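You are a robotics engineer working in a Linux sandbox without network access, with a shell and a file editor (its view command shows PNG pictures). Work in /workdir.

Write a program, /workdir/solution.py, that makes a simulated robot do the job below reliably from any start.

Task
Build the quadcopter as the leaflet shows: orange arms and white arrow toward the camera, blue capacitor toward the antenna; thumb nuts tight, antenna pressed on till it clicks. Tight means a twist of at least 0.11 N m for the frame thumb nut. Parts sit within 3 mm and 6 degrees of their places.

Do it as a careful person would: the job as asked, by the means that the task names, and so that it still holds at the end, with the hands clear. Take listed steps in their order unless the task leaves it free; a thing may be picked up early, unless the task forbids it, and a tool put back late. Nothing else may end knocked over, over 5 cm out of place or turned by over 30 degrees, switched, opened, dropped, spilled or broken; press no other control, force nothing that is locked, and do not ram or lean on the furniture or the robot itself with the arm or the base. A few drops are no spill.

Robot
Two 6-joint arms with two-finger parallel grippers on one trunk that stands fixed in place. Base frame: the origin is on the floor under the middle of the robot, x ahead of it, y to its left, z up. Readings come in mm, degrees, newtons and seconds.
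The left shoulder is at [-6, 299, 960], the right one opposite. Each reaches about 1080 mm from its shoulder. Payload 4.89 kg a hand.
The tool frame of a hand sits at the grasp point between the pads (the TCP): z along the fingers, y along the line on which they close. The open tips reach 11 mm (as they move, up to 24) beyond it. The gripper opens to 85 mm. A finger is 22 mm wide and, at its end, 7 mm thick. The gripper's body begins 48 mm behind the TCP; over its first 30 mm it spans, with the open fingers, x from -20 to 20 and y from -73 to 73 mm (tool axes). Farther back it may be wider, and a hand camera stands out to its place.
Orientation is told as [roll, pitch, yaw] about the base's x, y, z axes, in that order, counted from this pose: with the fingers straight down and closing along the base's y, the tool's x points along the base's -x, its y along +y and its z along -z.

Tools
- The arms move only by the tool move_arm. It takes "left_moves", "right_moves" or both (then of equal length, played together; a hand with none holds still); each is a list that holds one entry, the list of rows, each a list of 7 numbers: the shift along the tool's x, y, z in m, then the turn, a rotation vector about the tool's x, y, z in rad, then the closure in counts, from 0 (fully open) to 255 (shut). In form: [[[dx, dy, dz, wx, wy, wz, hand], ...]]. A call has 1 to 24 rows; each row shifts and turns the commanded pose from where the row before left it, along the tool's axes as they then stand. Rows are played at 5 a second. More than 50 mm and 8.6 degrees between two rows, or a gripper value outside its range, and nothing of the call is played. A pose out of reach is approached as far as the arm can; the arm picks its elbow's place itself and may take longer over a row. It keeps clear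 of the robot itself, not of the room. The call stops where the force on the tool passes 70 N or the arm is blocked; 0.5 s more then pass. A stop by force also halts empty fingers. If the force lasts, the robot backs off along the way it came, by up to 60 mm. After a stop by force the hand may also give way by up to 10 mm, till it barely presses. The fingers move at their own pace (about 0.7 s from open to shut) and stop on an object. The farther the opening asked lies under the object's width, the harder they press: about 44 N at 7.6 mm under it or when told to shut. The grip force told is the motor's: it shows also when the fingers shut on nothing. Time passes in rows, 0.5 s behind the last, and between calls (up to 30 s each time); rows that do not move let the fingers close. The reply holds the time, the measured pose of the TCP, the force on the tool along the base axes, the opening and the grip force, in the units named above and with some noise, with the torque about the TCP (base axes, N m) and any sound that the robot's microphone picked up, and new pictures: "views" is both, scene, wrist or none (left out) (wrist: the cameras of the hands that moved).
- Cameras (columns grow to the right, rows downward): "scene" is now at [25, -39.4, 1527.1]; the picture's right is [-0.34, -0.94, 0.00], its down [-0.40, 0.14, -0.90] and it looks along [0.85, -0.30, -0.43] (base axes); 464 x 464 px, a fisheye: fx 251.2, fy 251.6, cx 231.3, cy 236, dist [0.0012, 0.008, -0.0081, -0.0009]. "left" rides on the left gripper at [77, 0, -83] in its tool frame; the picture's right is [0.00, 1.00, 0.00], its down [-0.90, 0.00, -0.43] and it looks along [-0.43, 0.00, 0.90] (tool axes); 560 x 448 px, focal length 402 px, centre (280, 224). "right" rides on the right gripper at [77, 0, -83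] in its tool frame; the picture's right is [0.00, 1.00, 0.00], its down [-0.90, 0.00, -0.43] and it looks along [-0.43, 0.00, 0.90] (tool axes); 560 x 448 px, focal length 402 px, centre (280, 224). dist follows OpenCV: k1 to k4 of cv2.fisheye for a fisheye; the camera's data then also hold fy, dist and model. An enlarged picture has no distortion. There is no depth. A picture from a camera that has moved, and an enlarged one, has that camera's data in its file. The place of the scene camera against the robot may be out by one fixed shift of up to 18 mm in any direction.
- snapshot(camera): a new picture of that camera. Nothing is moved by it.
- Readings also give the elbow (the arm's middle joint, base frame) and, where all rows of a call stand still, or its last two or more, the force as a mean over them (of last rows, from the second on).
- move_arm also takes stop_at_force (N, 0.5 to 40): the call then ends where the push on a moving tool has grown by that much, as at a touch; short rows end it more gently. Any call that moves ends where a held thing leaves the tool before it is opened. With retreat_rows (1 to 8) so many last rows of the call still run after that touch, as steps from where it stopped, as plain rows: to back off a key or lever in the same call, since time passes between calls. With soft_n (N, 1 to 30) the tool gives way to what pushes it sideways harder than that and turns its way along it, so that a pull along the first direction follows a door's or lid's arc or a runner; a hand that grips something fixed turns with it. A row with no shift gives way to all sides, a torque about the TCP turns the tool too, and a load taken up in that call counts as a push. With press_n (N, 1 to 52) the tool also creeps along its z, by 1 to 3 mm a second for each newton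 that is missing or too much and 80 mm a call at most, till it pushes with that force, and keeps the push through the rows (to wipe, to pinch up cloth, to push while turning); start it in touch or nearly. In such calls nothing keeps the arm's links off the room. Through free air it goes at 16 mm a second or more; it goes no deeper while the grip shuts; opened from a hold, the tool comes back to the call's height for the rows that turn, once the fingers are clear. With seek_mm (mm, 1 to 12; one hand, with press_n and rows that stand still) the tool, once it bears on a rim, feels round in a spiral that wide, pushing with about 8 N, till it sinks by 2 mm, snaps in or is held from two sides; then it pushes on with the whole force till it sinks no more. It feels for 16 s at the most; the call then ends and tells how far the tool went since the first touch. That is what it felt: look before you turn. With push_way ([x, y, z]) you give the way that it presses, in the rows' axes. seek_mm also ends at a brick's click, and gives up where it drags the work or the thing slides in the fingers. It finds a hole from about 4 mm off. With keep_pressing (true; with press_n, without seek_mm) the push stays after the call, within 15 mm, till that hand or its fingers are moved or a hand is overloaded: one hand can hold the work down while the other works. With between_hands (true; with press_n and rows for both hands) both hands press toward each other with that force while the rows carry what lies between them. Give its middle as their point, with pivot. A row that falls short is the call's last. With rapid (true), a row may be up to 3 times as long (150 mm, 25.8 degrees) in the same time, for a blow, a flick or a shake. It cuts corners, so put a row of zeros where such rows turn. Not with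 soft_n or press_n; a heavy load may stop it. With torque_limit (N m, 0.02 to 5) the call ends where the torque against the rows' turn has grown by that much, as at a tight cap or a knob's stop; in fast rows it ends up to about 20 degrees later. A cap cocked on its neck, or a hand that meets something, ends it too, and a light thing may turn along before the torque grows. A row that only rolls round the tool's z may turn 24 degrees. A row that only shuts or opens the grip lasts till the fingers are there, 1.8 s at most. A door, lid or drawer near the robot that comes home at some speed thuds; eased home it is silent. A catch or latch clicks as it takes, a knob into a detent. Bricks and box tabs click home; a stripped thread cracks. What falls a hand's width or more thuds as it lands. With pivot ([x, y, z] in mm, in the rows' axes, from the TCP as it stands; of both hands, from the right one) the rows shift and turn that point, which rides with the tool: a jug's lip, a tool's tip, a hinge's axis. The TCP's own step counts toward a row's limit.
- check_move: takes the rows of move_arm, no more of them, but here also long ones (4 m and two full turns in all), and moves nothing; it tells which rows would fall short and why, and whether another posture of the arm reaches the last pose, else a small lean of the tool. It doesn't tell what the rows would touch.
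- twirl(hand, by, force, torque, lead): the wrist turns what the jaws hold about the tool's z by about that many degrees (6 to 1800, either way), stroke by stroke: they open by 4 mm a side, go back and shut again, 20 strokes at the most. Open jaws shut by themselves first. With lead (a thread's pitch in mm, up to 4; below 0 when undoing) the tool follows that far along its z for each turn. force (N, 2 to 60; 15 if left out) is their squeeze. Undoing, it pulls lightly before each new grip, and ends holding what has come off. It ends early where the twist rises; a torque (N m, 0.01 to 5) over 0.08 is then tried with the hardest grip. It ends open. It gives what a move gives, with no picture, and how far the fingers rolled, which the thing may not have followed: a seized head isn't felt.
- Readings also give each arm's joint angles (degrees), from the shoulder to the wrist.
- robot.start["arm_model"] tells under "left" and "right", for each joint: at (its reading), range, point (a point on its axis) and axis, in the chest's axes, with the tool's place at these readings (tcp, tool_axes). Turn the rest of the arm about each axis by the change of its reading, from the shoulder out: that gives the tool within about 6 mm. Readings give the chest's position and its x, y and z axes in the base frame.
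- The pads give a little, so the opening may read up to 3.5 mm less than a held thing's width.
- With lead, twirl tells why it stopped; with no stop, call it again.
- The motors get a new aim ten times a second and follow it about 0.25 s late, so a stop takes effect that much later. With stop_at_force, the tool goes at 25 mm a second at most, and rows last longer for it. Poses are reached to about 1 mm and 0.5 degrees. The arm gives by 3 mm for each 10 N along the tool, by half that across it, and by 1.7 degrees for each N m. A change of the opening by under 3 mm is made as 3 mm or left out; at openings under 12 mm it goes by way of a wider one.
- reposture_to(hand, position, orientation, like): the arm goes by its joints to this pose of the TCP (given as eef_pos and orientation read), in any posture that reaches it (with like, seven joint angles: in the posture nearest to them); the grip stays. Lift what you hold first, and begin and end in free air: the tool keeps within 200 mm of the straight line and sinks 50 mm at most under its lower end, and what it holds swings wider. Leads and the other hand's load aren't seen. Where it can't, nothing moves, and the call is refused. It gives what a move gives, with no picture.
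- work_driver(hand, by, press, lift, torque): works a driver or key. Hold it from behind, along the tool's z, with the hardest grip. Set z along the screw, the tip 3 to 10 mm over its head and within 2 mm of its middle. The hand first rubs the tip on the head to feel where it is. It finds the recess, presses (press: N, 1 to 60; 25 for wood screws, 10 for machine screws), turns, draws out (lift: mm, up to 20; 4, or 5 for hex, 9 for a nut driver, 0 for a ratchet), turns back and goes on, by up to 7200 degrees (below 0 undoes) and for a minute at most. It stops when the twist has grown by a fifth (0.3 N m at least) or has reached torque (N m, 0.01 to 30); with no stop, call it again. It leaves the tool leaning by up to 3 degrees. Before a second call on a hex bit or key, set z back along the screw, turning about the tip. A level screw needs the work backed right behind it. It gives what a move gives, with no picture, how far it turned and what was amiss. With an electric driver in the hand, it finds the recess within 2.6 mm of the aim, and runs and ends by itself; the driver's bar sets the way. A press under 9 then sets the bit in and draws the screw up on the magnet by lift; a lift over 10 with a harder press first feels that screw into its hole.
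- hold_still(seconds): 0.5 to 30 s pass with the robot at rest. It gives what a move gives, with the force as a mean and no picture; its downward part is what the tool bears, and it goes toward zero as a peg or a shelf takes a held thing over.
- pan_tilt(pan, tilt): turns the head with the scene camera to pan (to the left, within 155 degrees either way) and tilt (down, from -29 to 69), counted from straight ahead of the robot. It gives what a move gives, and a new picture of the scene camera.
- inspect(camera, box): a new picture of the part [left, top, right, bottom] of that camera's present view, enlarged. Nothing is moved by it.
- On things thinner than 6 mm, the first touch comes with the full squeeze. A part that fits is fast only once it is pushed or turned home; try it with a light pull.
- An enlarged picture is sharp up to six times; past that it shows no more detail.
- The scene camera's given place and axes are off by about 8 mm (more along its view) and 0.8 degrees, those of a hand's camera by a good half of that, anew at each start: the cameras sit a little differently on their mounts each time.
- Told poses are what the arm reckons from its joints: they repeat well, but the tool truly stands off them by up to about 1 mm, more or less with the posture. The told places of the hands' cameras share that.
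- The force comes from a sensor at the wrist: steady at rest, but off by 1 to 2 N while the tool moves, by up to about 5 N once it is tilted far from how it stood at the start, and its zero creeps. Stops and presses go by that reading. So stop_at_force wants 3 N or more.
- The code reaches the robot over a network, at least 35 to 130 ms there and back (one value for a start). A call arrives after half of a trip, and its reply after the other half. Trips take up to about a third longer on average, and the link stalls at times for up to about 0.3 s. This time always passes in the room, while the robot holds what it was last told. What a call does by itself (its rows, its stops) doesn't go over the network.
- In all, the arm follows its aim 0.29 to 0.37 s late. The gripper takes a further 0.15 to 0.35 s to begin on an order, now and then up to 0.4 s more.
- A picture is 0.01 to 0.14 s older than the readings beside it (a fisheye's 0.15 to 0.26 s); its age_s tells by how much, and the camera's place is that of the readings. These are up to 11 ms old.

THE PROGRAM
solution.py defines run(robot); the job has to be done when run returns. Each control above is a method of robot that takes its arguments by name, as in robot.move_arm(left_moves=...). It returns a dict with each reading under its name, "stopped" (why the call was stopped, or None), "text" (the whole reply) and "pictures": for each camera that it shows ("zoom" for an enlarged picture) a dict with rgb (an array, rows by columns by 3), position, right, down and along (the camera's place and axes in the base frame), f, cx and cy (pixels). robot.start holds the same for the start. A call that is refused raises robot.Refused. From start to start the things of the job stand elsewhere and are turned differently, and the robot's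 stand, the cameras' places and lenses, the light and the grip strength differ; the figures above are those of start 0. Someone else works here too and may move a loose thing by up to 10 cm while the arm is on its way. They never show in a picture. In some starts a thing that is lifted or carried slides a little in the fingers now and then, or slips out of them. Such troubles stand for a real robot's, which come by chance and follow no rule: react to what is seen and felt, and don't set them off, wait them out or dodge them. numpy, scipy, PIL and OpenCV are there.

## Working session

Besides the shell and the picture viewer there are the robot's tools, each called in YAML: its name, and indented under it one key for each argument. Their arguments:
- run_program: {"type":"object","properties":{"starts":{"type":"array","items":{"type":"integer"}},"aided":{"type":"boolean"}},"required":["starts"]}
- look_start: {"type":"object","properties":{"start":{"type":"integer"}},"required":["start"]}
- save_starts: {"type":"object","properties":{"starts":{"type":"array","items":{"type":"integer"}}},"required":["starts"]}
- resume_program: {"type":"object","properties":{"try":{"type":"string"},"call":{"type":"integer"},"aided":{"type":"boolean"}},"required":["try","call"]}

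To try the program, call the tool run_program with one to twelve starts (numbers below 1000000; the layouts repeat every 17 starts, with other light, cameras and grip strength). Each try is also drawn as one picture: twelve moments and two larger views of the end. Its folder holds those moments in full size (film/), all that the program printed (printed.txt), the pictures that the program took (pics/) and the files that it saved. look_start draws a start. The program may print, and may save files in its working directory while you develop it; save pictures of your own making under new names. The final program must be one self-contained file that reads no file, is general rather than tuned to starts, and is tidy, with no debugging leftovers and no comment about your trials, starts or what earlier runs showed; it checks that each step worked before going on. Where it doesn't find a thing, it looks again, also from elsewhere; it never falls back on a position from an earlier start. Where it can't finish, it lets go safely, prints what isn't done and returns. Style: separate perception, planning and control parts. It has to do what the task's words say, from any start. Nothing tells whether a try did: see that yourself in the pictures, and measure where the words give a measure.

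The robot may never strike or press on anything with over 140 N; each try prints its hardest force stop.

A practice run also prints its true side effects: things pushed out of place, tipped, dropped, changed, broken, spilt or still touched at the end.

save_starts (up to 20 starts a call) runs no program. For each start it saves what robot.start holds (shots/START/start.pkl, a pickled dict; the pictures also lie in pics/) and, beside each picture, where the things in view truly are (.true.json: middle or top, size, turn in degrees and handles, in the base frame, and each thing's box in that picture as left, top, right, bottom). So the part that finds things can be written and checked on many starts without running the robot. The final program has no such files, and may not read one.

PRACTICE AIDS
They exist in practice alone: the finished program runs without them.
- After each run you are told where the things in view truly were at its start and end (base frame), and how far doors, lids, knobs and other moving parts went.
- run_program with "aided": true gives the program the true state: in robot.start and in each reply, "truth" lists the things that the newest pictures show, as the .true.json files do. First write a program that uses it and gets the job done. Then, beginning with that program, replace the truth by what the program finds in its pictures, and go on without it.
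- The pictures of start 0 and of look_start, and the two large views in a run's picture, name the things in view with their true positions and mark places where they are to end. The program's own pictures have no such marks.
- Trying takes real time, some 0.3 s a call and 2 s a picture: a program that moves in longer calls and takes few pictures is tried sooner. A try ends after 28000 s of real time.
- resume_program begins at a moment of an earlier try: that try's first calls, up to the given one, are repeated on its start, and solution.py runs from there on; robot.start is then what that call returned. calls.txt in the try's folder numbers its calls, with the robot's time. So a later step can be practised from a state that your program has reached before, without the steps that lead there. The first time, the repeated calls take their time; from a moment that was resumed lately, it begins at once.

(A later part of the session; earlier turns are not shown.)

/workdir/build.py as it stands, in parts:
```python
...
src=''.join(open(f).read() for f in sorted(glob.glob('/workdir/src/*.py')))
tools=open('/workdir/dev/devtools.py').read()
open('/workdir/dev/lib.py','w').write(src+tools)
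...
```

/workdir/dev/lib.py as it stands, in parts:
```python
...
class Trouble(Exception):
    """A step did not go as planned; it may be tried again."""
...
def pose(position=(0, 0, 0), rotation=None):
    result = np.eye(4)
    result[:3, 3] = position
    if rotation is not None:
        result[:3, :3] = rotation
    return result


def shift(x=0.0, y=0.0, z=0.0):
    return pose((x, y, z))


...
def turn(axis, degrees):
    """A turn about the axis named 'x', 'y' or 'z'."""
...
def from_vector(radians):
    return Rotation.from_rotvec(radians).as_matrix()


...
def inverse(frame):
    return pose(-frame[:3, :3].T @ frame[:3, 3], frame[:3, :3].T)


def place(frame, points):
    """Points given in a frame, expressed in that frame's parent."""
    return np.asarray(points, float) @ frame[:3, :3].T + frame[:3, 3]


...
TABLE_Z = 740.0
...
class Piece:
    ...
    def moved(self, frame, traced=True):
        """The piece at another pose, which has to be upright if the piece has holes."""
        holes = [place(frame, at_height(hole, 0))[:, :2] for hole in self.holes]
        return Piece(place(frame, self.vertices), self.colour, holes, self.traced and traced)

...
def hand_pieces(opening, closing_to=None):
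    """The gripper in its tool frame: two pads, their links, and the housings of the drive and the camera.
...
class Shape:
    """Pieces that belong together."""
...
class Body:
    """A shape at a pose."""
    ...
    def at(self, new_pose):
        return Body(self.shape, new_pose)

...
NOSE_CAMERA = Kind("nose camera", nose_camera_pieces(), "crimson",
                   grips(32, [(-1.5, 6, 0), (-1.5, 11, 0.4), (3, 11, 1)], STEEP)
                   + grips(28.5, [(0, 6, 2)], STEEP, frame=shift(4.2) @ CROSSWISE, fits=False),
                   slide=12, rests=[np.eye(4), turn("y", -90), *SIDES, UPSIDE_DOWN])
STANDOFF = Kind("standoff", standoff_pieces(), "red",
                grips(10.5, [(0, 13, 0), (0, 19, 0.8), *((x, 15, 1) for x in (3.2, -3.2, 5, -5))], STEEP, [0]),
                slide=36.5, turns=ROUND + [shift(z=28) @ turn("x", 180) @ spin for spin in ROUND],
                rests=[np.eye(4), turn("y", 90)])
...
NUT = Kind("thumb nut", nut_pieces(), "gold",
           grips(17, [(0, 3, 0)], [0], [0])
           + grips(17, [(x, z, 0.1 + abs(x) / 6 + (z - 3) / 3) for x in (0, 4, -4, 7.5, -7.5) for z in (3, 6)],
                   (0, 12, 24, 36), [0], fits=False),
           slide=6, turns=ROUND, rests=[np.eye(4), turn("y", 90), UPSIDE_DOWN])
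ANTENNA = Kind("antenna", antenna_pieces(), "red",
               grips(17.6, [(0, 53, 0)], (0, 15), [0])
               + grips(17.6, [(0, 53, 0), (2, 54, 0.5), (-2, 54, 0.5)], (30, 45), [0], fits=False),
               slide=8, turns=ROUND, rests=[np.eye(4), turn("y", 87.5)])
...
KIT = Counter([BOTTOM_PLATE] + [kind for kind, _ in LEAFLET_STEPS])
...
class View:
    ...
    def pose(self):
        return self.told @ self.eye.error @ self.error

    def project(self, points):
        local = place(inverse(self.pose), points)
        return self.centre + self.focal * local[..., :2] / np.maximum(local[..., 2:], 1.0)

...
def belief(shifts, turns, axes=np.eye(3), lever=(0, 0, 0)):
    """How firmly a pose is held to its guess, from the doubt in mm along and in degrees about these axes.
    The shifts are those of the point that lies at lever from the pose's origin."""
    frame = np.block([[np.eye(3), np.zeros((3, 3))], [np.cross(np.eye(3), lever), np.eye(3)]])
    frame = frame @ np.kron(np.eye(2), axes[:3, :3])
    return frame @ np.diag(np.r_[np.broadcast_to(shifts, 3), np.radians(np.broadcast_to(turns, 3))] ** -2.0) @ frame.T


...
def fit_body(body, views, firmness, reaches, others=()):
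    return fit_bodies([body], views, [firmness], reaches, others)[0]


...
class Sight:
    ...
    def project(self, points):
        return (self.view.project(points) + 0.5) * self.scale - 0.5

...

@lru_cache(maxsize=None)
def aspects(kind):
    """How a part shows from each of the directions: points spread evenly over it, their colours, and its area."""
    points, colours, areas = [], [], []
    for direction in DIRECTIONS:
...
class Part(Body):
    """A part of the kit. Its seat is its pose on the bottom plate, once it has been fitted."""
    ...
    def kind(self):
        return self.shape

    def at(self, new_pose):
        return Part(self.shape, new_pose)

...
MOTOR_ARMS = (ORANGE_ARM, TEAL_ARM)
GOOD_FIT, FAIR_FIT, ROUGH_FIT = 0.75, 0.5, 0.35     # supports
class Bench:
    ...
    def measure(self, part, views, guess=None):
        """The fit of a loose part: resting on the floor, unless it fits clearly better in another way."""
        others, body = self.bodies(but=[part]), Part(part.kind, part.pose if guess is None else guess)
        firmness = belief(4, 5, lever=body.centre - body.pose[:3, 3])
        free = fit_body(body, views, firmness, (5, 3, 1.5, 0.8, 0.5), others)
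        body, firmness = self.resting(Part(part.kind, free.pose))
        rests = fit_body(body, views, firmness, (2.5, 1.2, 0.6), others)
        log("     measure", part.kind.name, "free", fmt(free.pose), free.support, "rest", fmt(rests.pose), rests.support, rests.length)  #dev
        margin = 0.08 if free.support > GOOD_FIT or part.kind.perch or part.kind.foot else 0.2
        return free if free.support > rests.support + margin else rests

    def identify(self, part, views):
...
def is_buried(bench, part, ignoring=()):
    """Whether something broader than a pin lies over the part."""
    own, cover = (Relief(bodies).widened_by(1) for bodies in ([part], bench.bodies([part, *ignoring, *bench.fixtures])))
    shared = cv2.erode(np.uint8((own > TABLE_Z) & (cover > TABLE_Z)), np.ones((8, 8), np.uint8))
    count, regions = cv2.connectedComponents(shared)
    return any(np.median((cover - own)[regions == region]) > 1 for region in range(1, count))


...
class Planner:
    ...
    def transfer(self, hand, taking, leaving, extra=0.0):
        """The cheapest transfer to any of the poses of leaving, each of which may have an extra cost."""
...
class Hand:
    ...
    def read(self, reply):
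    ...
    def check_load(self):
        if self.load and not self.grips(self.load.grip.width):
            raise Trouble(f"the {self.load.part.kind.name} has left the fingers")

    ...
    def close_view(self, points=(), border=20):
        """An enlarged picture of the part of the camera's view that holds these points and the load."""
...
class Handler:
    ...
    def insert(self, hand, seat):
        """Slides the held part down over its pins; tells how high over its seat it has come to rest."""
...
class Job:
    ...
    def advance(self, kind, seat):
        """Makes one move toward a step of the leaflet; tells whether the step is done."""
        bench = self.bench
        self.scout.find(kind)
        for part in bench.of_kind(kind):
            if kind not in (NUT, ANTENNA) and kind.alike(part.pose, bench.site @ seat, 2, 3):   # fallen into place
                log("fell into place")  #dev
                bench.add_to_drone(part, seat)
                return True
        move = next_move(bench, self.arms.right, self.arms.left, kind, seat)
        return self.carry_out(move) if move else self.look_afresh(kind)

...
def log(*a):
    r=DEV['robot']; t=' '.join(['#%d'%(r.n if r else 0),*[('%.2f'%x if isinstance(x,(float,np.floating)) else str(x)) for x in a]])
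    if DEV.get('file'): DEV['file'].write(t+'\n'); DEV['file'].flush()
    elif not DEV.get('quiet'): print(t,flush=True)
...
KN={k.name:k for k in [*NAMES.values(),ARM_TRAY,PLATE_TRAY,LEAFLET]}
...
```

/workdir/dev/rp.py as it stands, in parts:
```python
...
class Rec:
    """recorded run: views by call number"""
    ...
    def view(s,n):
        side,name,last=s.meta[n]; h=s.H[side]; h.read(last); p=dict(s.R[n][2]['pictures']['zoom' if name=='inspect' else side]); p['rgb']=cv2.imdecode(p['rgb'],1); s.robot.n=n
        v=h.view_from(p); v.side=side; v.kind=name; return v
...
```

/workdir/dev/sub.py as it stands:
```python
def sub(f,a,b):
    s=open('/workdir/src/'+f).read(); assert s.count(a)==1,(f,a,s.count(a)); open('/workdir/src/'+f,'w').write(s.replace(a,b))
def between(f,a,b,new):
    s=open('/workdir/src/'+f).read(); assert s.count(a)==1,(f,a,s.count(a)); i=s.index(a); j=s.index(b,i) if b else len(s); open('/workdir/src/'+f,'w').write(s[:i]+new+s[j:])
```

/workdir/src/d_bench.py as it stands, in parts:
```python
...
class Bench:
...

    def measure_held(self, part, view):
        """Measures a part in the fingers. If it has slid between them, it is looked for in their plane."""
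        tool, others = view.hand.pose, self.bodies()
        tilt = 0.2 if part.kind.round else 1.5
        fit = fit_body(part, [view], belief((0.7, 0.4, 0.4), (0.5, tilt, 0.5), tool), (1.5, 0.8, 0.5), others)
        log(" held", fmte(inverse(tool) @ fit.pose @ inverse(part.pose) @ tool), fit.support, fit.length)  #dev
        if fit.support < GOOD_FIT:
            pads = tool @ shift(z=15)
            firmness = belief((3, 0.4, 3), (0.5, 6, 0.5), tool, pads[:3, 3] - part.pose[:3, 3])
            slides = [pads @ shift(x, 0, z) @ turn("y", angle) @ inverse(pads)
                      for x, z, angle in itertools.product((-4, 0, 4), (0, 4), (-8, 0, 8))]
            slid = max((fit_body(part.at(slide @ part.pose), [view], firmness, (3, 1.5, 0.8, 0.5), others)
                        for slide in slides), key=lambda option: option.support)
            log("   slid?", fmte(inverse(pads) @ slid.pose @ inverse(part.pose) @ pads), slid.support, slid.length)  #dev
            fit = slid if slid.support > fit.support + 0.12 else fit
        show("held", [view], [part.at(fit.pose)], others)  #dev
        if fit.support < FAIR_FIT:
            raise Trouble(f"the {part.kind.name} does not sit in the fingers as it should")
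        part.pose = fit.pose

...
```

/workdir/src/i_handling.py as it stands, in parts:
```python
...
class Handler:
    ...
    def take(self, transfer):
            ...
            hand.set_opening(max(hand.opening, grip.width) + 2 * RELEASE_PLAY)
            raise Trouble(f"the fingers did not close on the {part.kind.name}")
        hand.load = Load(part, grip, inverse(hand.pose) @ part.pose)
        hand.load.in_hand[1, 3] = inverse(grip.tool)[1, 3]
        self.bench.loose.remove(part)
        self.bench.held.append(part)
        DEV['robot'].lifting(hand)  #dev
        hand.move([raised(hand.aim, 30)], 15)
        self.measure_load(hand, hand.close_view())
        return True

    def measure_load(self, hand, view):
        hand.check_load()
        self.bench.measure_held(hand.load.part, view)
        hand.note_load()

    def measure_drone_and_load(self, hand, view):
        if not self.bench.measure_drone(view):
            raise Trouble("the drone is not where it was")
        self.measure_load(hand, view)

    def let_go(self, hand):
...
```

```bash
cd /workdir && python3 - <<'E'
import sys; sys.path.insert(0,'/workdir/dev')
from sub import *
between('f_planning.py','''    shared = cv2.erode(np.uint8((own > TABLE_Z) & (cover > TABLE_Z))''','''

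@lru_cache(maxsize=None)
def hand_skin''','''    return cv2.erode(np.uint8((own > TABLE_Z) & (cover > own + 1)), np.ones((8, 8), np.uint8)).any()
''')
sub('d_bench.py','''        return free if free.support > rests.support + margin else rests
''','''        shows_more = free.support > GOOD_FIT and free.length > 1.5 * rests.length
        return free if shows_more or free.support > rests.support + margin else rests
''')
sub('j_job.py','bench.site @ seat, 2, 3):','bench.site @ seat, 2.5, 5):')
E
python3 build.py; cat dev/draw.py; sed -n '/^class View/,/^def /p' src/c_vision.py; python3 -c "
import sys; sys.path.insert(0,'dev')
from lib import *
print([(k.name,round(k.radius)) for k in KIT])"
```

```text
import numpy as np,cv2,pickle,glob,time,json
from lib import *
DEV['save']=False
def tile(ims,out,cols=3,rot=True):
    ims=[i[::-1,::-1] if rot else i for i in ims]
    h=max(i.shape[0] for i in ims); w=max(i.shape[1] for i in ims); cols=min(cols,len(ims))
    W=np.zeros((h*((len(ims)+cols-1)//cols),w*cols,3),np.uint8)
    for k,i in enumerate(ims): W[k//cols*h:k//cols*h+i.shape[0],k%cols*w:k%cols*w+i.shape[1]]=i
    cv2.imwrite(out,W[...,::-1])
DOWN=FINGERS_DOWN
def toolpose(p,o): return pose(p,Rotation.from_euler('xyz',o,degrees=True).as_matrix())@DOWN
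def replies(run,pics=True):
    f=open(glob.glob('/workdir/runs/%s*/replies.pkl'%run)[0],'rb'); out=[]
    while True:
        try: n,kw,r=pickle.load(f)
        except Exception: return out
        if pics:
            for p in r['pictures'].values(): p['rgb']=cv2.imdecode(p['rgb'],1)
        out.append((n,kw,r))
class View:
    """A picture, the place of the camera that took it, and the hand as it stood in the way."""

    def __init__(self, picture, eye, hand):
        left, _, right = np.linalg.svd(np.stack([picture[k] for k in ("right", "down", "along")], 1))
        self.told = pose(picture["position"], left @ right)
        self.eye = eye
        self.error = np.eye(4)      # of the arm in this posture
        self.focal = float(picture["f"])
        self.centre = np.array([picture["cx"], picture["cy"]]) - 0.5
        self.raw = picture["rgb"]
        self.size = np.array(self.raw.shape[1::-1])
        self.hand = hand

    @cached_property
    def rgb(self):
        return cv2.GaussianBlur(self.raw.astype(np.float32) * np.float32(self.eye.gains), (0, 0), 0.7)

    @property
    def pose(self):
        return self.told @ self.eye.error @ self.error

    def project(self, points):
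        local = place(inverse(self.pose), points)
        return self.centre + self.focal * local[..., :2] / np.maximum(local[..., 2:], 1.0)

    def rays(self, pixels):
        local = np.concatenate([(pixels - self.centre) / self.focal, np.ones(pixels.shape[:-1] + (1,))], -1)
        return unit(local) @ self.pose[:3, :3].T

    def on_plane(self, pixels, z):
        rays = self.rays(pixels)
        return self.pose[:3, 3] + rays * (z - self.pose[2, 3]) / np.minimum(rays[..., 2:], -1e-3)

    def holds(self, pixels, border=0):
        return ((pixels >= border) & (pixels <= self.size - 1 - border)).all(-1)

    def faces(self, body):
        """Whether any of the body lies within the picture."""
        return bool(self.holds(self.project(place(body.pose, body.shape.rough_skin))).any())

    def seen_from(self, frame):
        """The direction in which the camera lies, in this frame."""
        return unit(place(inverse(frame), self.pose[:3, 3]))

    def cast(self, pixels, bodies):
        return cast(self.pose[:3, 3], self.rays(pixels), bodies)

    def hand_mask(self, margin):
        mask = np.zeros(self.rgb.shape[:2], np.uint8)
        for piece in self.hand.pieces:
            corners = np.clip(self.project(place(self.hand.pose, piece.vertices)), -2e4, 2e4)
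            cv2.fillConvexPoly(mask, cv2.convexHull(corners.astype(np.int32)), 1)
        return cv2.dilate(mask, np.ones((2 * margin + 1,) * 2, np.uint8)) > 0


@dataclass
class Contour:
    """Points of a body's colour edges as one view should show them."""
    points: np.ndarray      # in the body's frame
    normals: np.ndarray     # in the picture, pointing out of the piece
    steps: np.ndarray       # the change of tone to expect
    weights: np.ndarray


def rims(piece, frame, view):
[('bottom plate', 88), ('orange motor arm', 71), ('teal motor arm', 71), ('clamp plate', 49), ('speed controller', 35), ('flight controller', 26), ('nose camera', 25), ('standoff', 15), ('top plate', 69), ('thumb nut', 11), ('antenna', 37)]
```

```bash
cd /workdir && cat > dev/t45.py <<'E'
from rp import *
import re
def shows(d):
    f=open(d+'/shows.pkl','rb'); out=[]
    while True:
        try: out.append(pickle.load(f))
        except Exception: return out
def mkbody(name,T):
    if isinstance(name,str): return Part(KN[name],T)
    return Body(Shape([p.moved(S,KN[n] not in MOTOR_ARMS) for n,S in name[1] for p in KN[n].pieces]),T)
def mkview(r,d):
    call,told,err,gains,hp,op=d; v=r.view(call); v.eye.error=err; v.eye.gains=gains; v.hand=Body(Shape(hand_pieces(op)[:4]),hp); return v
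def both(part,view,others):
    tool=view.hand.pose; tilt=0.2 if part.kind.round else 1.5
    fit=fit_body(part,[view],belief((0.7,0.4,0.4),(0.5,tilt,0.5),tool),(1.5,0.8,0.5),others)
    if fit.support>=GOOD_FIT: return 'ok %.2f'%fit.support
    pads=tool@shift(z=15); firm=belief((3,0.4,3),(0.5,6,0.5),tool,pads[:3,3]-part.pose[:3,3])
    slides=[pads@shift(x,0,z)@turn('y',a)@inverse(pads) for x,z,a in itertools.product((-4,0,4),(0,4),(-8,0,8))]
    slid=max((fit_body(part.at(s@part.pose),[view],firm,(3,1.5,0.8,0.5),others) for s in slides),key=lambda o:o.support)
    px=[view.project(place(o.pose,part.kind.vertices)) for o in (fit,slid)]
    return '%.2f>%.2f m%.1f'%(fit.support,slid.support,np.abs(px[0]-px[1]).max()/view.focal*115)
if __name__=='__main__':
  for run in sys.argv[1:]:
    r=Rec(run); log_=open(r.dir+'/log.txt').read().splitlines(); seen=Counter()
    for s in shows(r.dir):
        if s['tag']!='held': continue
        part=mkbody(*s['bodies'][0])
        if part.kind not in (STANDOFF,NUT,ANTENNA,NOSE_CAMERA): continue
        v=mkview(r,s['views'][0]); others=[mkbody(*o) for o in s['others']]; pads=v.hand.pose@shift(z=15)
        l=[x for x in log_ if x.startswith('#%d '%s['n']) and ('slid?' in x or ' held ' in x)]
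        if len(l)==2 and float(l[1].split()[-2])>float(l[0].split()[-2])+0.12:
            d=np.array(re.findall(r'-?\d+\.\d+',l[1])[:6],float); E=pose(d[:3],from_vector(np.radians(d[3:]))); prior=pads@inverse(E)@inverse(pads)@part.pose
            print(run,s['n'],part.kind.name,'LOGGED',d,both(part.at(prior),v,others),flush=True)
        elif seen[part.kind]<2:
            seen[part.kind]+=1
            print(run,s['n'],part.kind.name,[both(part.at(pads@inverse(E)@inverse(pads)@part.pose),v,others) for E in (np.eye(4),shift(z=3.5),shift(x=4),shift(x=-4),turn('y',8))],flush=True)
E
(python3 dev/t45.py 028_start12 028_start13 > /tmp/a.txt 2>&1 & python3 dev/t45.py 028_start16 028_start14 > /tmp/b.txt 2>&1; wait); cat /tmp/a.txt /tmp/b.txt
```

```text
028_start12 590 nose camera ['0.73>0.73 m0.0', '0.43>0.74 m1.8', '0.37>0.73 m4.0', '0.25>0.73 m4.3', '0.74>0.73 m0.4']
028_start12 592 nose camera ['ok 0.77', '0.27>0.81 m2.0', '0.21>0.80 m4.2', '0.23>0.82 m4.3', '0.70>0.80 m0.9']
028_start12 634 standoff ['ok 0.88', '0.55>0.95 m2.1', '0.49>0.98 m4.0', '0.19>0.93 m4.7', '0.40>0.95 m3.8']
028_start12 657 standoff ['ok 0.89', '0.54>0.92 m1.4', '0.38>0.89 m3.5', '0.29>0.89 m2.2', '0.62>0.89 m2.7']
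028_start12 756 standoff LOGGED [-3.63 -0.62  3.21 -0.13  4.31  0.04] 0.72>0.99 m1.1
028_start12 840 thumb nut ['ok 0.96', '0.48>0.97 m0.8', '0.20>0.97 m3.2', '0.14>0.97 m3.6', 'ok 0.78']
028_start12 842 thumb nut ['ok 0.98', '0.50>1.00 m0.8', '0.21>1.00 m2.8', '0.12>1.00 m2.9', 'ok 0.87']
028_start12 1091 antenna ['ok 0.99', 'ok 0.81', '0.31>0.94 m2.2', '0.24>0.96 m2.7', '0.48>0.95 m5.3']
028_start12 1093 antenna ['ok 0.96', 'ok 0.82', '0.32>0.96 m2.6', '0.25>0.98 m2.7', '0.55>0.96 m5.3']
028_start13 448 nose camera ['ok 0.84', '0.47>0.84 m2.0', '0.43>0.84 m4.2', '0.23>0.84 m4.6', '0.70>0.84 m1.4']
028_start13 472 nose camera ['ok 0.78', '0.49>0.79 m1.1', '0.35>0.79 m1.8', '0.40>0.78 m3.2', '0.37>0.79 m3.2']
028_start13 518 standoff ['ok 0.96', '0.63>0.97 m0.7', '0.52>0.96 m2.8', '0.26>0.96 m3.7', '0.63>0.96 m2.8']
028_start13 521 standoff ['ok 1.00', 'ok 0.87', '0.35>1.00 m3.7', '0.19>1.00 m3.0', '0.48>1.00 m3.0']
028_start13 665 standoff LOGGED [ 4.60e-01 -2.00e-02  1.11e+00  1.00e-02  1.36e+01 -1.00e-02] 0.16>0.95 m6.2
028_start13 782 standoff LOGGED [-4.6  -0.15  3.09  0.08  5.07  0.07] 0.44>0.80 m2.7
028_start13 853 thumb nut ['ok 0.99', '0.29>0.99 m1.4', '0.21>0.99 m2.6', '0.12>0.99 m3.1', 'ok 0.80']
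028_start13 855 thumb nut ['ok 1.00', '0.41>1.00 m0.8', '0.17>1.00 m2.3', '0.00>1.00 m3.3', 'ok 0.83']
028_start13 1204 antenna ['ok 0.95', 'ok 0.80', '0.35>0.94 m2.8', '0.22>0.94 m2.0', '0.45>0.94 m5.3']
028_start13 1227 antenna ['ok 0.93', 'ok 0.80', '0.37>0.93 m2.5', '0.39>0.93 m2.9', '0.54>0.94 m5.1']
028_start16 331 nose camera ['ok 0.82', '0.45>0.82 m2.0', '0.43>0.83 m4.3', '0.23>0.83 m3.8', '0.66>0.83 m2.2']
028_start16 333 nose camera ['ok 0.84', '0.28>0.84 m2.1', '0.22>0.85 m4.1', '0.25>0.84 m4.4', '0.61>0.84 m2.2']
028_start16 376 standoff ['ok 0.98', '0.64>1.00 m0.9', '0.19>0.97 m2.5', '0.47>0.97 m3.6', '0.56>1.00 m2.5']
028_start16 378 standoff ['ok 1.00', '0.33>1.00 m2.3', '0.27>1.00 m3.7', '0.00>1.00 m4.3', '0.69>1.00 m3.4']
028_start16 401 standoff LOGGED [-2.85 -0.3   6.84  0.15 -5.42  0.3 ] 0.74>0.92 m1.2
028_start16 578 thumb nut ['ok 0.99', '0.60>0.99 m0.6', '0.17>0.99 m2.6', '0.09>0.99 m3.2', 'ok 0.80']
028_start16 581 thumb nut ['ok 1.00', '0.39>1.00 m0.9', '0.14>1.00 m3.5', '0.05>1.00 m3.3', 'ok 0.82']
028_start16 821 antenna ['ok 0.96', 'ok 0.78', '0.37>0.97 m3.2', '0.23>0.96 m3.1', '0.47>0.96 m5.5']
028_start16 823 antenna ['ok 0.96', 'ok 0.77', '0.26>0.97 m2.8', '0.39>0.95 m1.5', '0.47>0.97 m5.5']
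028_start14 349 nose camera ['0.64>0.68 m0.3', '0.50>0.68 m1.3', '0.17>0.68 m3.7', '0.23>0.68 m2.1', '0.56>0.68 m2.5']
028_start14 373 nose camera ['ok 0.76', '0.62>0.77 m1.1', '0.22>0.77 m4.6', '0.28>0.77 m2.7', '0.69>0.77 m1.2']
028_start14 420 standoff ['ok 1.00', '0.58>1.00 m0.7', '0.26>1.00 m3.5', '0.16>1.00 m3.7', '0.65>1.00 m3.5']
028_start14 422 standoff ['ok 1.00', '0.53>1.00 m0.9', '0.14>1.00 m3.0', '0.00>1.00 m4.2', '0.43>1.00 m3.1']
028_start14 699 thumb nut ['ok 0.99', '0.19>1.00 m1.5', '0.13>0.99 m2.9', '0.01>0.99 m3.3', 'ok 0.80']
028_start14 701 thumb nut ['ok 1.00', '0.16>1.00 m2.5', '0.23>1.00 m2.7', '0.04>1.00 m3.1', 'ok 0.85']
028_start14 1020 antenna ['ok 0.94', 'ok 0.78', '0.33>0.94 m3.2', '0.25>0.95 m2.5', '0.50>0.94 m5.3']
028_start14 1022 antenna ['ok 0.96', 'ok 0.81', '0.33>0.93 m3.0', '0.22>0.93 m3.1', '0.50>0.93 m5.3']
```

```bash
cd /workdir && python3 - <<'E'
import sys; sys.path.insert(0,'/workdir/dev')
from sub import *
sub('d_bench.py','''    def measure_held(self, part, view):
        """Measures a part in the fingers. If it has slid between them, it is looked for in their plane."""
''','''    def measure_held(self, part, view, exactly):
        """Measures a part in the fingers. If it has slid between them, it is looked for in their plane;
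        but one view tells that exactly only of a part that shows much edge."""
''')
sub('d_bench.py','''            fit = slid if slid.support > fit.support + 0.12 else fit
''','''            fit = slid if slid.support > fit.support + 0.12 else fit
            if exactly and fit is slid and fit.length < 100:
                raise Trouble(f"the {part.kind.name} has slid in the fingers")
''')
sub('i_handling.py','''        self.measure_load(hand, hand.close_view())
''','''        self.measure_load(hand, hand.close_view(), exactly=transfer.final)
''')
sub('i_handling.py','''    def measure_load(self, hand, view):
        hand.check_load()
        self.bench.measure_held(hand.load.part, view)
''','''    def measure_load(self, hand, view, exactly):
        hand.check_load()
        self.bench.measure_held(hand.load.part, view, exactly)
''')
sub('i_handling.py','''            raise Trouble("the drone is not where it was")
        self.measure_load(hand, view)
''','''            raise Trouble("the drone is not where it was")
        self.measure_load(hand, view, exactly=True)
''')
sub('i_handling.py','''        self.measure_load(hand, view)
        self.bench.review''','''        self.measure_load(hand, view, exactly=False)
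        self.bench.review''')
E
python3 build.py; awk -F'[# ]' '$2>=290 && $2<=296' runs/028_start12/log.txt | cut -c1-170;  awk -F'[# ]' '$2>=120 && $2<=148' runs/028_start13/log.txt | cut -c1-170 | grep -v measure;  awk -F'[# ]' '$2>=676 && $2<=750' runs/028_start13/log.txt | grep -E "plan|exam|down|shut|TROUB" | cut -c1-210
```

```text
#290  drone (739.87 -200.10 739.99 y90.64 l0.02) 0.84 509.07
#290      measure teal motor arm free (715.39 -206.57 764.75 y-53.37 l92.99) 0.69 rest (716.18 -206.41 763.10 y-53.98 l89.97) 0.58 377.40
#290      measure teal motor arm free (722.87 -206.30 733.10 y-62.77 l23.31) 0.25 rest (715.35 -203.34 748.51 y-59.68 l1.85) 0.23 125.95
#290      measure teal motor arm free (722.08 -204.45 743.16 y-62.40 l22.02) 0.23 rest (716.27 -206.00 748.31 y-59.35 l1.96) 0.24 126.00
#290     merits [433, 43, 38]
#290    admit teal motor arm (715.39 -206.57 764.75 y-53.37 l92.99) 0.69 412.43
#290    ADMITTED err [ 1.  -0.2  0.9] yaw -0 lean 93/91
#290 plan teal motor arm right 11.64 (715.39 -206.57 764.75 y-53.37 l92.99) False (891.37 -242.43 744.92 y165.00 l5.40) grip 5 [-105.00 19.74 -40.85 | 58.11 58.11 -75.73]
#293    doubtful teal motor arm (715.39 -206.57 764.75 y-53.37 l92.99) 0.51 0.28 0.11
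#296      measure teal motor arm free (715.26 -206.60 765.01 y-54.10 l72.49) 0.48 rest (713.21 -207.39 753.26 y-51.81 l90.06) 0.24 134.15
#296      measure teal motor arm free (717.31 -204.91 760.09 y-56.11 l55.87) 0.50 rest (715.46 -205.58 751.44 y-53.35 l90.06) 0.28 149.62
#296      measure teal motor arm free (714.67 -204.86 760.29 y-49.27 l51.71) 0.37 rest (713.07 -207.04 751.94 y-46.71 l90.01) 0.12 63.51
#296      measure teal motor arm free (723.70 -198.91 751.40 y-57.57 l43.06) 0.39 rest (715.31 -205.89 756.15 y-55.14 l2.81) 0.29 171.86
#296     merits [226, 199, 124, 115]
#296 examined teal motor arm (715.26 -206.60 765.01 y-54.10 l72.49) 0.48 287.20
#296 TROUBLE the teal motor arm does not look as it should
#120    new orange motor arm (764.55 -275.84 751.00 y129.00 l0.00) (764.70 -272.34 769.18 y129.44 l10.15) 0.36 250.02
#120  drone (791.11 -302.23 740.15 y87.75 l0.03) 0.57 383.99
#120     merits [1344, 1340]
#120    admit orange motor arm (764.58 -268.69 787.44 y130.75 l21.23) 0.78 533.11
#120    ADMITTED err [-0.7  0.4  0.4] yaw -0 lean 21/21
#120 plan orange motor arm right 2.27 (764.58 -268.69 787.44 y130.75 l21.23) True (771.37 -269.43 751.16 y132.75 l0.03) grip 12.40 [-48.00 0.00 -21.58 | 0.00 0.00 0.00] 5
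#127     merits [588, 705, 728, 500]
#127 examined orange motor arm (763.93 -268.77 789.24 y130.82 l20.85) 0.78 446.82
#130  down [-0.44 -0.02 0.01 | 0.24 0.05 0.11] [0.5 0.7 0.1]
#131  shut 12.90 [-0.47 0.05 -0.11 | 0.24 -0.05 0.12] [0.5 0.9 0.3]
#133  held [0.14 -0.11 0.30 | -0.06 0.18 0.09] 0.78 103.29
#135  drone (791.67 -300.22 740.00 y83.69 l0.00) 0.07 18.72
#135 TROUBLE the drone is not where it was
#139  set True [-1.96 -0.46 -20.86 | 0.00 0.20 -0.00] [0.  0.8 1. ]
#148    drone tracked (791.11 -302.23 740.15 y87.75 l0.03) (793.02 -270.59 740.15 y66.50 l0.03) Match(pose=array([[ 3.98755518e-01, -9.17057101e-01, -5.56641306e-04,
#148    doubtful orange motor arm (812.48 -208.98 765.74 y150.03 l4.99) 0.82 0.17 0.53
#148    new orange motor arm (826.45 -211.98 751.00 y157.50 l0.00) (823.47 -214.02 763.74 y156.01 l6.28) 0.75 641.81
#148  drone (792.32 -270.84 740.07 y66.54 l0.00) 0.79 353.98
#148     merits [1537, 1420]
#148    admit orange motor arm (823.62 -214.28 763.97 y155.61 l6.87) 0.83 725.77
#148    ADMITTED err [ 0.6  1.1 -0.3] yaw -0 lean 7/7
#148 plan orange motor arm right 1.89 (823.62 -214.28 763.97 y155.61 l6.87) True (785.80 -233.12 751.07 y111.54 l0.00) grip 12.40 [-48.00 0.00 -25.38 | 0.00 0.00 0.00] 5.
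#676 plan standoff right 13.38 (787.42 -307.82 768.73 y-89.80 l114.38) False (770.00 -395.00 771.00 y-75.00 l180.00) grip 11 [-24.58 -0.01 -8.40 | -155.88 0.00 -90.00] 5.00
#682 examined standoff (787.39 -307.81 764.85 y-148.98 l109.73) 0.93 128.42
#682 plan standoff right 15.71 (787.39 -307.81 764.85 y-92.12 l109.73) False (770.00 -515.00 775.00 y60.00 l180.00) grip 11 [26.06 -0.02 -0.00 | -0.00 -105.00 -0.00] 2.50
#689 examined standoff (787.30 -334.01 756.49 y88.76 l68.05) 0.81 110.42
#692  down [1.03 -1.09 2.29 | -0.08 0.25 0.12] [ 1.1  0.  -2.8]
#693  shut 0.00 [1.66 -0.42 1.44 | -0.08 0.25 0.12] [ 0.4 -0.7 -0.6]
#694 TROUBLE the fingers did not close on the standoff
#702 plan standoff right 15.69 (787.30 -334.01 756.49 y-91.42 l68.05) False (770.00 -395.00 743.00 y105.00 l0.00) grip 11 [25.96 -0.01 -21.28 | 90.00 -0.00 -155.88] 5.00
#708 examined standoff (783.74 -330.44 757.33 y27.48 l66.38) 0.95 122.22
#708 plan standoff right 18.05 (783.74 -330.44 757.33 y-98.13 l66.38) False (770.00 -515.00 747.00 y45.00 l0.00) grip 11 [22.14 0.00 -27.34 | 109.58 -0.00 -142.80] 2.50
#715 examined standoff (787.77 -306.64 768.32 y85.15 l115.15) 0.88 119.03
#715 plan standoff right 15.23 (787.77 -306.64 768.32 y-97.14 l115.15) False (785.00 -395.00 771.00 y-75.00 l180.00) grip 11 [-26.31 -0.01 -7.40 | -155.88 0.00 -90.00] 2.50
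#722 examined standoff (787.39 -305.47 767.36 y-125.01 l113.37) 0.96 114.62
#722 plan standoff right 18.44 (787.39 -305.47 767.36 y-97.84 l113.37) False (770.00 -515.00 747.00 y60.00 l0.00) grip 11 [24.07 0.00 -27.86 | 109.58 -0.00 -142.80] 2.50
#729 examined standoff (787.83 -306.21 768.03 y86.71 l115.18) 0.84 112.69
#729 plan standoff right 19.15 (787.83 -306.21 768.03 y-97.23 l115.18) False (770.00 -515.00 775.00 y60.00 l180.00) grip 11 [26.06 -0.02 -0.00 | -0.00 -105.00 -0.00] 2.50
#735 examined standoff (784.64 -331.71 755.78 y-44.26 l60.73) 0.83 115.69
#735 plan standoff right 11.59 (784.64 -331.71 755.78 y-96.20 l60.73) False (770.00 -395.00 743.00 y-75.00 l0.00) grip 11 [-24.52 -0.01 -19.70 | 0.00 60.00 0.00] 5.00
#742 examined standoff (784.01 -331.31 755.71 y-108.86 l67.51) 0.99 117.55
#742 plan standoff right 18.95 (784.01 -331.31 755.71 y-97.68 l67.51) False (770.00 -515.00 747.00 y60.00 l0.00) grip 11 [24.07 0.00 -27.86 | 109.58 -0.00 -142.80] 2.50
#749 examined standoff (784.83 -330.92 755.75 y-54.93 l64.27) 0.81 110.13
#749 plan standoff right 9.10 (788.00 -305.90 767.91 y-97.21 l115.73) False (799.00 -395.00 748.50 y-116.57 l90.00) grip 11 [-24.56 -0.01 -11.64 | 0.00 60.00 0.00] 2.50
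```

```bash
cd /workdir && cat src/a_geometry.py src/e_kinematics.py src/ce_fixtures.py; sed -n '1,/^class View/p' src/c_vision.py; sed -n '/^def rims/,/^def find_edges/p' src/c_vision.py
```

```text
"""Builds the quadcopter of the leaflet with a two-armed robot.

The right hand does all the fitting; the left hand passes over the parts that the right cannot reach.
Lengths are in mm, angles in degrees, poses are 4 x 4 matrices in the robot's base frame.

Sections: geometry, shapes of the parts, perception, planning, control, the job.
"""
import itertools
from collections import Counter
from dataclasses import dataclass, field, replace
from functools import cached_property, lru_cache

import cv2
import numpy as np
from scipy import ndimage
from scipy.linalg import block_diag
from scipy.spatial import ConvexHull
from scipy.spatial.transform import Rotation


class Trouble(Exception):
    """A step did not go as planned; it may be tried again."""


class Impasse(Exception):
    """The job cannot be taken any further."""


# ======================================================================================================
# Geometry
# ======================================================================================================

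UP = np.array([0.0, 0.0, 1.0])
FINGERS_DOWN = np.diag([-1.0, 1.0, -1.0, 1.0])


def pose(position=(0, 0, 0), rotation=None):
    result = np.eye(4)
    result[:3, 3] = position
    if rotation is not None:
        result[:3, :3] = rotation
    return result


def shift(x=0.0, y=0.0, z=0.0):
    return pose((x, y, z))


def raised(frame, height):
    return shift(z=height) @ frame


def turn(axis, degrees):
    """A turn about the axis named 'x', 'y' or 'z'."""
    i, j = {"x": (1, 2), "y": (2, 0), "z": (0, 1)}[axis]
    cos, sin = np.cos(np.radians(degrees)), np.sin(np.radians(degrees))
    result = np.eye(4)
    result[i, i], result[i, j], result[j, i], result[j, j] = cos, -sin, sin, cos
    return result


def spun(frame, point, degrees):
    """The frame, turned about the upright line through one of its points."""
    pivot = shift(*place(frame, point))
    return pivot @ turn("z", degrees) @ inverse(pivot) @ frame


def from_vector(radians):
    return Rotation.from_rotvec(radians).as_matrix()


def to_vector(rotation):
    return Rotation.from_matrix(rotation[:3, :3]).as_rotvec()


def inverse(frame):
    return pose(-frame[:3, :3].T @ frame[:3, 3], frame[:3, :3].T)


def place(frame, points):
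    """Points given in a frame, expressed in that frame's parent."""
    return np.asarray(points, float) @ frame[:3, :3].T + frame[:3, 3]


def place_all(frames, points):
    return points @ frames[:, :3, :3].transpose(0, 2, 1) + frames[:, None, :3, 3]


def unit(vectors):
    return vectors / np.maximum(np.linalg.norm(vectors, axis=-1, keepdims=True), 1e-12)


def heading(frame):
    return np.degrees(np.arctan2(frame[..., 1, 0], frame[..., 0, 0]))


def lean(frame):
    """The angle between the frame's z axis and straight up."""
    return np.degrees(np.arccos(np.clip(frame[2, 2], -1, 1)))


def distance(a, b):
    return float(np.linalg.norm(a[:3, 3] - b[:3, 3]))


def angle_between(a, b):
    return float(np.degrees(np.linalg.norm(to_vector(a[:3, :3].T @ b[:3, :3]))))


def blend(a, b, share):
    """The pose that lies this share of the way from a to b."""
    rotation = a[:3, :3] @ from_vector(share * to_vector(a[:3, :3].T @ b[:3, :3]))
    return pose(a[:3, 3] + share * (b[:3, 3] - a[:3, 3]), rotation)


def aligning(source, target):
    """The smallest rotation that takes one direction to another."""
    axis = np.cross(source, target)
    return from_vector(unit(axis) * np.arctan2(np.linalg.norm(axis), source @ target))


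def levelled(frame):
    """The frame, tipped by the least that sets its z axis straight up."""
    return pose(frame[:3, 3], aligning(frame[:3, 2], UP) @ frame[:3, :3])


# ======================================================================================================
# Planning
# ======================================================================================================

class Kinematics:
    """One arm as a chain of six joints, the last of which rolls the tool about its z axis."""

    ELBOW, WRIST = 2, 4
    SPAN = 920.0    # from the base to the wrist's centre, at most

    def __init__(self, model, chest):
        self.used = [i for i, (low, high) in enumerate(model["range"]) if high > low]
        self.rest = np.array(model["at"])[self.used]
        self.limits = np.array(model["range"])[self.used] + (4, -4)
        self.limits[self.ELBOW, 0] = 24     # short of the stretched arm
        self.limits[self.WRIST, 1] = 138    # short of the hand meeting the forearm
        self.points = place(chest, np.array(model["point"])[self.used])
        self.axes = unit(np.array(model["axis"])[self.used] @ chest[:3, :3].T)
        self.tool = chest @ pose(model["tcp"], np.array(model["tool_axes"]).T)
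        self.base = self.points[0]
        self.wrist = place(inverse(self.tool), self.points[4:5]) * UP
        self.bench_ends = None      # as lines that have the bench on their negative side

    def chain(self, angles):
        """For rows of joint angles: the tool's poses, and each joint's point and axis."""
        frames, points, axes = np.tile(np.eye(4), (len(angles), 1, 1)), [], []
        for point, axis, change in zip(self.points, self.axes, np.radians(angles - self.rest).T):
            points.append(frames[:, :3, :3] @ point + frames[:, :3, 3])
            axes.append(frames[:, :3, :3] @ axis)
            step = np.tile(np.eye(4), (len(angles), 1, 1))
            step[:, :3, :3] = from_vector(change[:, None] * axis)
            step[:, :3, 3] = point - step[:, :3, :3] @ point
            frames = frames @ step
        return frames @ self.tool, np.stack(points, 1), np.stack(axes, 1)

    def solve(self, targets):
        """The joint angles for each tool pose, and whether the arm reaches it with room to spare."""
        targets = np.asarray(targets).reshape(-1, 4, 4)
        angles = np.tile(self.rest, (len(targets), 1))
        for _ in range(14):
            tools, points, axes = self.chain(angles)
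            along = tools[:, None, :3, 2]
            miss = np.c_[targets[:, :3, 3] - tools[:, :3, 3], 300 * (targets[:, :3, 2] - tools[:, :3, 2])]
            effect = np.concatenate([np.cross(axes, tools[:, None, :3, 3] - points), 300 * np.cross(axes, along)], 2)
            step = np.linalg.solve(effect @ effect.transpose(0, 2, 1) + 30 * np.eye(6), effect @ miss[..., None])
            step = np.degrees(step[..., 0])
            angles += step / np.maximum(np.abs(step).max(1, keepdims=True) / 25, 1)
            angles[:, :5] = np.clip(angles[:, :5], *self.limits[:5].T)
        across = np.cross(tools[:, :3, 0], targets[:, :3, 0])
        roll = np.arctan2((across * axes[:, 5]).sum(1), (tools[:, :3, 0] * targets[:, :3, 0]).sum(1))
        angles[:, 5] = (angles[:, 5] + np.degrees(roll) + 180) % 360 - 180
        reached = (np.linalg.norm(miss, axis=1) < 1) & (np.abs(angles[:, 5]) < self.limits[5, 1])
        outermost = np.hstack([points[:, 3:], place_all(targets, CAMERA_MOUNT[None, :3, 3])])
        return angles, reached & self.clear_of_furniture(outermost).all(1)

    def clear_of_furniture(self, points):
        """Beside the bench stand taller things, so a joint may pass its ends only high up, and not by much."""
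        beyond = 0 if self.bench_ends is None else -inset(self.bench_ends, points)
        return beyond < np.interp(points[..., 2] - TABLE_Z, (270, 300), (20, 190))

    def reaches(self, targets):
        return self.solve(targets)[1]

    def may_reach(self, targets):
        """A quick test that lets through all that the arm reaches: is the wrist near enough?"""
        return np.linalg.norm(place_all(targets, self.wrist)[:, 0] - self.base, axis=1) < self.SPAN

    def route(self, start, goal):
        """Poses along the straight line from start to goal, turning the way that the joints allow."""
        first, last = self.solve([start, goal])[0]
        shares = np.linspace(0, 1, int(np.abs(last - first).max() / 30) + 2)[1:-1, None]
        rotations = self.chain(first + shares * (last - first))[0][:, :3, :3] if len(shares) else []
        positions = start[:3, 3] + shares * (goal[:3, 3] - start[:3, 3])
        return [pose(position, rotation) for position, rotation in zip(positions, rotations)] + [goal]


class Mosaic:
    """The mat and the pale things on it as several views show them, on a plan of the bench."""

    CELL = 2.0

    def __init__(self, views):
        self.grid = np.moveaxis(np.mgrid[400:1400:self.CELL, -1100:600:self.CELL], 0, -1)
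        points = np.dstack([self.grid, np.full(self.grid.shape[:2], TABLE_Z + 3)])
        total = 0
        for view in views:
            sight = Sight(view)
            layers = np.dstack([sight.chances["mat"], sight.chances["tray"] + sight.chances["white"],
                                np.ones_like(sight.clear)]) * sight.clear[..., None]
            total = total + cv2.remap(layers, np.float32(sight.project(points)), None, cv2.INTER_LINEAR)
        self.mat, self.pale = np.moveaxis(total[..., :2] / np.maximum(total[..., 2:], 0.5), -1, 0)

    def outline(self):
        """The mat's edge, as lines that have it on their negative side."""
        green = ndimage.binary_opening(self.mat > 0.5, np.ones((7, 7)))
        corners = cv2.convexHull(np.float32(self.grid[green]))
        return ConvexHull(cv2.approxPolyDP(corners, 3, True)[:, 0]).equations

    def tray(self, kind, side):
        """The tray in the left (1) or right (-1) part of the bench: a pale oblong with the mat round it."""
        offsets = np.moveaxis(np.mgrid[-100:101, -100:101], 0, -1) * self.CELL
        middle = np.average(self.grid[..., 1], weights=self.mat)
        best = (0.0, None)
        for angle in np.arange(-30, 30, 1.5):
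            depth = (kind.high[:2] - np.abs(offsets @ turn("z", angle)[:2, :2])).min(-1)
            stencil = np.float32(np.sign(depth) * (np.abs(depth) < 16))
            scores = cv2.filter2D(self.pale - self.mat, -1, stencil / np.abs(stencil).sum(), borderType=0)
            scores[side * (self.grid[..., 1] - middle) < 0] = 0
            if scores.max() > best[0]:
                best = scores.max(), shift(*self.grid.reshape(-1, 2)[scores.argmax()], TABLE_Z) @ turn("z", angle)
        if best[0] < 0.35:
            raise Trouble(f"the {kind.name} is not in sight")
        return Body(kind, best[1])

    def leaflet(self, trays):
        """The leaflet, from the straight line along which its pale face rises from the mat."""
        foot = (np.roll(self.mat, 2, 0) > 0.5) & (self.mat < 0.5) & (np.roll(self.pale, -3, 0) > 0.5)
        points = self.grid[foot]
        for tray in trays:
            local = (points - tray.pose[:2, 3]) @ tray.pose[:2, :2]
            points = points[(np.abs(local) > tray.shape.high[:2] + 12).any(1)]
        best = (0, None)
        for angle in np.arange(-30, 30, 0.5) if len(points) else ():
            depths, across = (points @ turn("z", angle)[:2, :2]).T
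            near = np.abs(depths - np.sort(depths)[::5, None]) < 4
            line = near[near.sum(1).argmax()]
            if line.sum() > best[0]:
                middle = np.percentile(across[line], (1, 99)).mean()
                best = line.sum(), turn("z", angle) @ shift(depths[line].mean(), middle, TABLE_Z)
                DEV['ends'] = np.ptp(np.percentile(across[line], (1, 99)))  #dev
        if best[0] < 60:
            raise Trouble("the leaflet is not in sight")
        log("   leaflet", fmt(best[1]), DEV['ends'])  #dev
        return Body(LEAFLET, best[1])


# ======================================================================================================
# Perception
# ======================================================================================================

# How the surfaces look once the camera's colour cast is taken out; the first shade is the usual one.
SHADES = {
    "mat": [(78, 118, 97), (42, 68, 55)],
    "tray": [(178, 170, 150), (110, 104, 90)],
    "black": [(46, 46, 45), (26, 25, 24), (68, 68, 67)],
    "grey": [(135, 137, 138)],
    "white": [(232, 234, 228)],
    "steel": [(190, 190, 186), (150, 152, 148)],
    "orange": [(215, 115, 57), (145, 80, 44)],
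    "teal": [(50, 145, 146), (48, 112, 113)],
    "red": [(165, 42, 35), (125, 32, 24), (82, 36, 28), (205, 55, 45), (135, 62, 52)],
    "crimson": [(168, 54, 72), (108, 42, 52), (215, 75, 100), (170, 116, 124)],
    "gold": [(170, 132, 42), (120, 95, 42), (235, 205, 92), (245, 240, 180)],
    "yellow": [(190, 158, 62)],
    "purple": [(113, 78, 162), (80, 55, 120)],
    "blue": [(56, 75, 124), (53, 62, 92), (108, 118, 160)],
    "green": [(52, 91, 63)],
}
ALIKE = [{"gold", "yellow"}, {"mat", "green"}, {"white", "steel", "grey"}]
COLOUR_AXES = np.array([[1 / 3, 1 / 3, 1 / 3], [1, -1, 0], [0.5, 0.5, -1]]) * [[0.6], [1], [1]]


def tone(rgb):
    """Brightness and two colour opponents; their differences do not depend on exposure or colour cast."""
    return np.log(np.asarray(rgb, np.float32) + 12) @ COLOUR_AXES.T.astype(np.float32)


def colour_step(inside, outside):
    """The direction in which the tone changes on passing from the outside colour (the mat, if there is none) to
    the inside one. Brightness counts for little, since shadows and gloss change it too."""
    if "bore" in (inside, outside):
        return np.array([-1.0 if inside == "bore" else 1.0, 0, 0])
    return unit((tone(SHADES[inside][0]) - tone(SHADES[outside or "mat"][0])) * (0.15, 1, 1))


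PICTURE = np.array([560.0, 448.0])
FOCAL = 401.5
CAMERA_TILT = 25.5
CAMERA_MOUNT = shift(76.7, 0, -82.9) @ turn("y", -CAMERA_TILT) @ turn("z", 90)


def cast(origin, rays, bodies):
    """For each unit ray: the range of what is met first, and its piece (None where nothing is)."""
    nearest, met = np.full(len(rays), np.inf), np.full(len(rays), None, object)
    for body in bodies:
        start, local = place(inverse(body.pose), origin), rays @ body.pose[:3, :3]
        for piece in body.pieces if body.crossed_by(start, local) else ():
            reach = piece.entry(start, local)
            closer = reach < nearest
            nearest[closer], met[closer] = reach[closer], piece
    return nearest, met


@dataclass
class Eye:
    """What has been learnt about a hand's camera: how it sits on its mount, and its colour cast."""
    error: np.ndarray = field(default_factory=lambda: np.eye(4))
    gains: np.ndarray = field(default_factory=lambda: np.ones(3))


class View:
def rims(piece, frame, view):
    """The closed lines that may show as edges: each with the sense of its outward normal, and whether it is
    the crease between a plate's lit top and its darker side."""
    pixels = view.project(place(frame, piece.vertices)).astype(np.float32)
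    yield piece.vertices[cv2.convexHull(pixels, returnPoints=False).ravel()], 1, False
    if piece.holes:
        yield piece.vertices[piece.vertices[:, 2] == piece.high[2]], 1, True
    for hole in piece.holes:
        yield at_height(hole, piece.low[2]), -1, False
        yield at_height(hole, piece.high[2]), -1, False
        yield at_height(hole, piece.high[2]), -1, True


def expected_contour(view, body, others=(), spacing=5.0):
    """Walks round each piece and keeps the stretches that are in plain sight and part two colours."""
    points, normals, owners, creases = [], [], [], []
    for piece in (piece for piece in body.pieces if piece.traced):
        for line, sense, crease in rims(piece, body.pose, view):
            line = np.vstack([line, line[:1]])
            pixels = view.project(place(body.pose, line))
            sides = np.diff(pixels, axis=0)
            run = np.r_[0, np.cumsum(np.linalg.norm(sides, axis=1) + 1e-9)]
            count = int(np.clip(run[-1] / spacing, 8, 1500))
            marks = (np.arange(count) + 0.5) * run[-1] / count
            side = np.searchsorted(run, marks) - 1
            share = (marks - run[side]) / (run[side + 1] - run[side])
            area = (pixels[:-1, 0] * sides[:, 1] - pixels[:-1, 1] * sides[:, 0]).sum()
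            points.append(line[side] + share[:, None] * (line[side + 1] - line[side]))
            normals.append(unit(sides[side, ::-1] * (1, -1)) * np.sign(area) * sense)
            owners += [piece] * count
            creases += [crease] * count
    pixels = view.project(place(body.pose, np.vstack(points)))
    shown = view.holds(pixels, 4)
    points, normals, pixels = np.vstack(points)[shown], np.vstack(normals)[shown], pixels[shown]
    owners, creases = np.array(owners, object)[shown], np.array(creases)[shown]
    ranges = np.linalg.norm(place(body.pose, points) - view.pose[:3, 3], axis=1)
    probes = np.vstack([pixels + step * normals for step in (-0.6, 0.6, -2.5, 2.5)])
    reach, met = (a.reshape(4, -1) for a in view.cast(probes, [body, view.hand, *others]))
    keep, steps = [], []
    for i, piece in enumerate(owners):
        inside, outside, deep_inside, far_outside = (None if m is None else m.colour for m in met[:, i])
        plain = met[0, i] is piece and deep_inside == inside and reach[1, i] > ranges[i] - 0.5
        if plain and creases[i] and met[3, i] is piece:
            keep.append(i)
            steps.append((inside, "bore"))
        elif plain and not creases[i] and not {outside, far_outside} & {inside, "metal", "hand"}:
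            keep.append(i)
            steps.append((inside, outside))
    table = {pair: colour_step(*pair) for pair in set(steps)}
    weights = np.minimum(spacing * ranges[keep] / view.focal / 3.0, 1.0)
    return Contour(points[keep], normals[keep], np.array([table[pair] for pair in steps]).reshape(-1, 3), weights)


def find_edges(view, frame, contour, reach):
```

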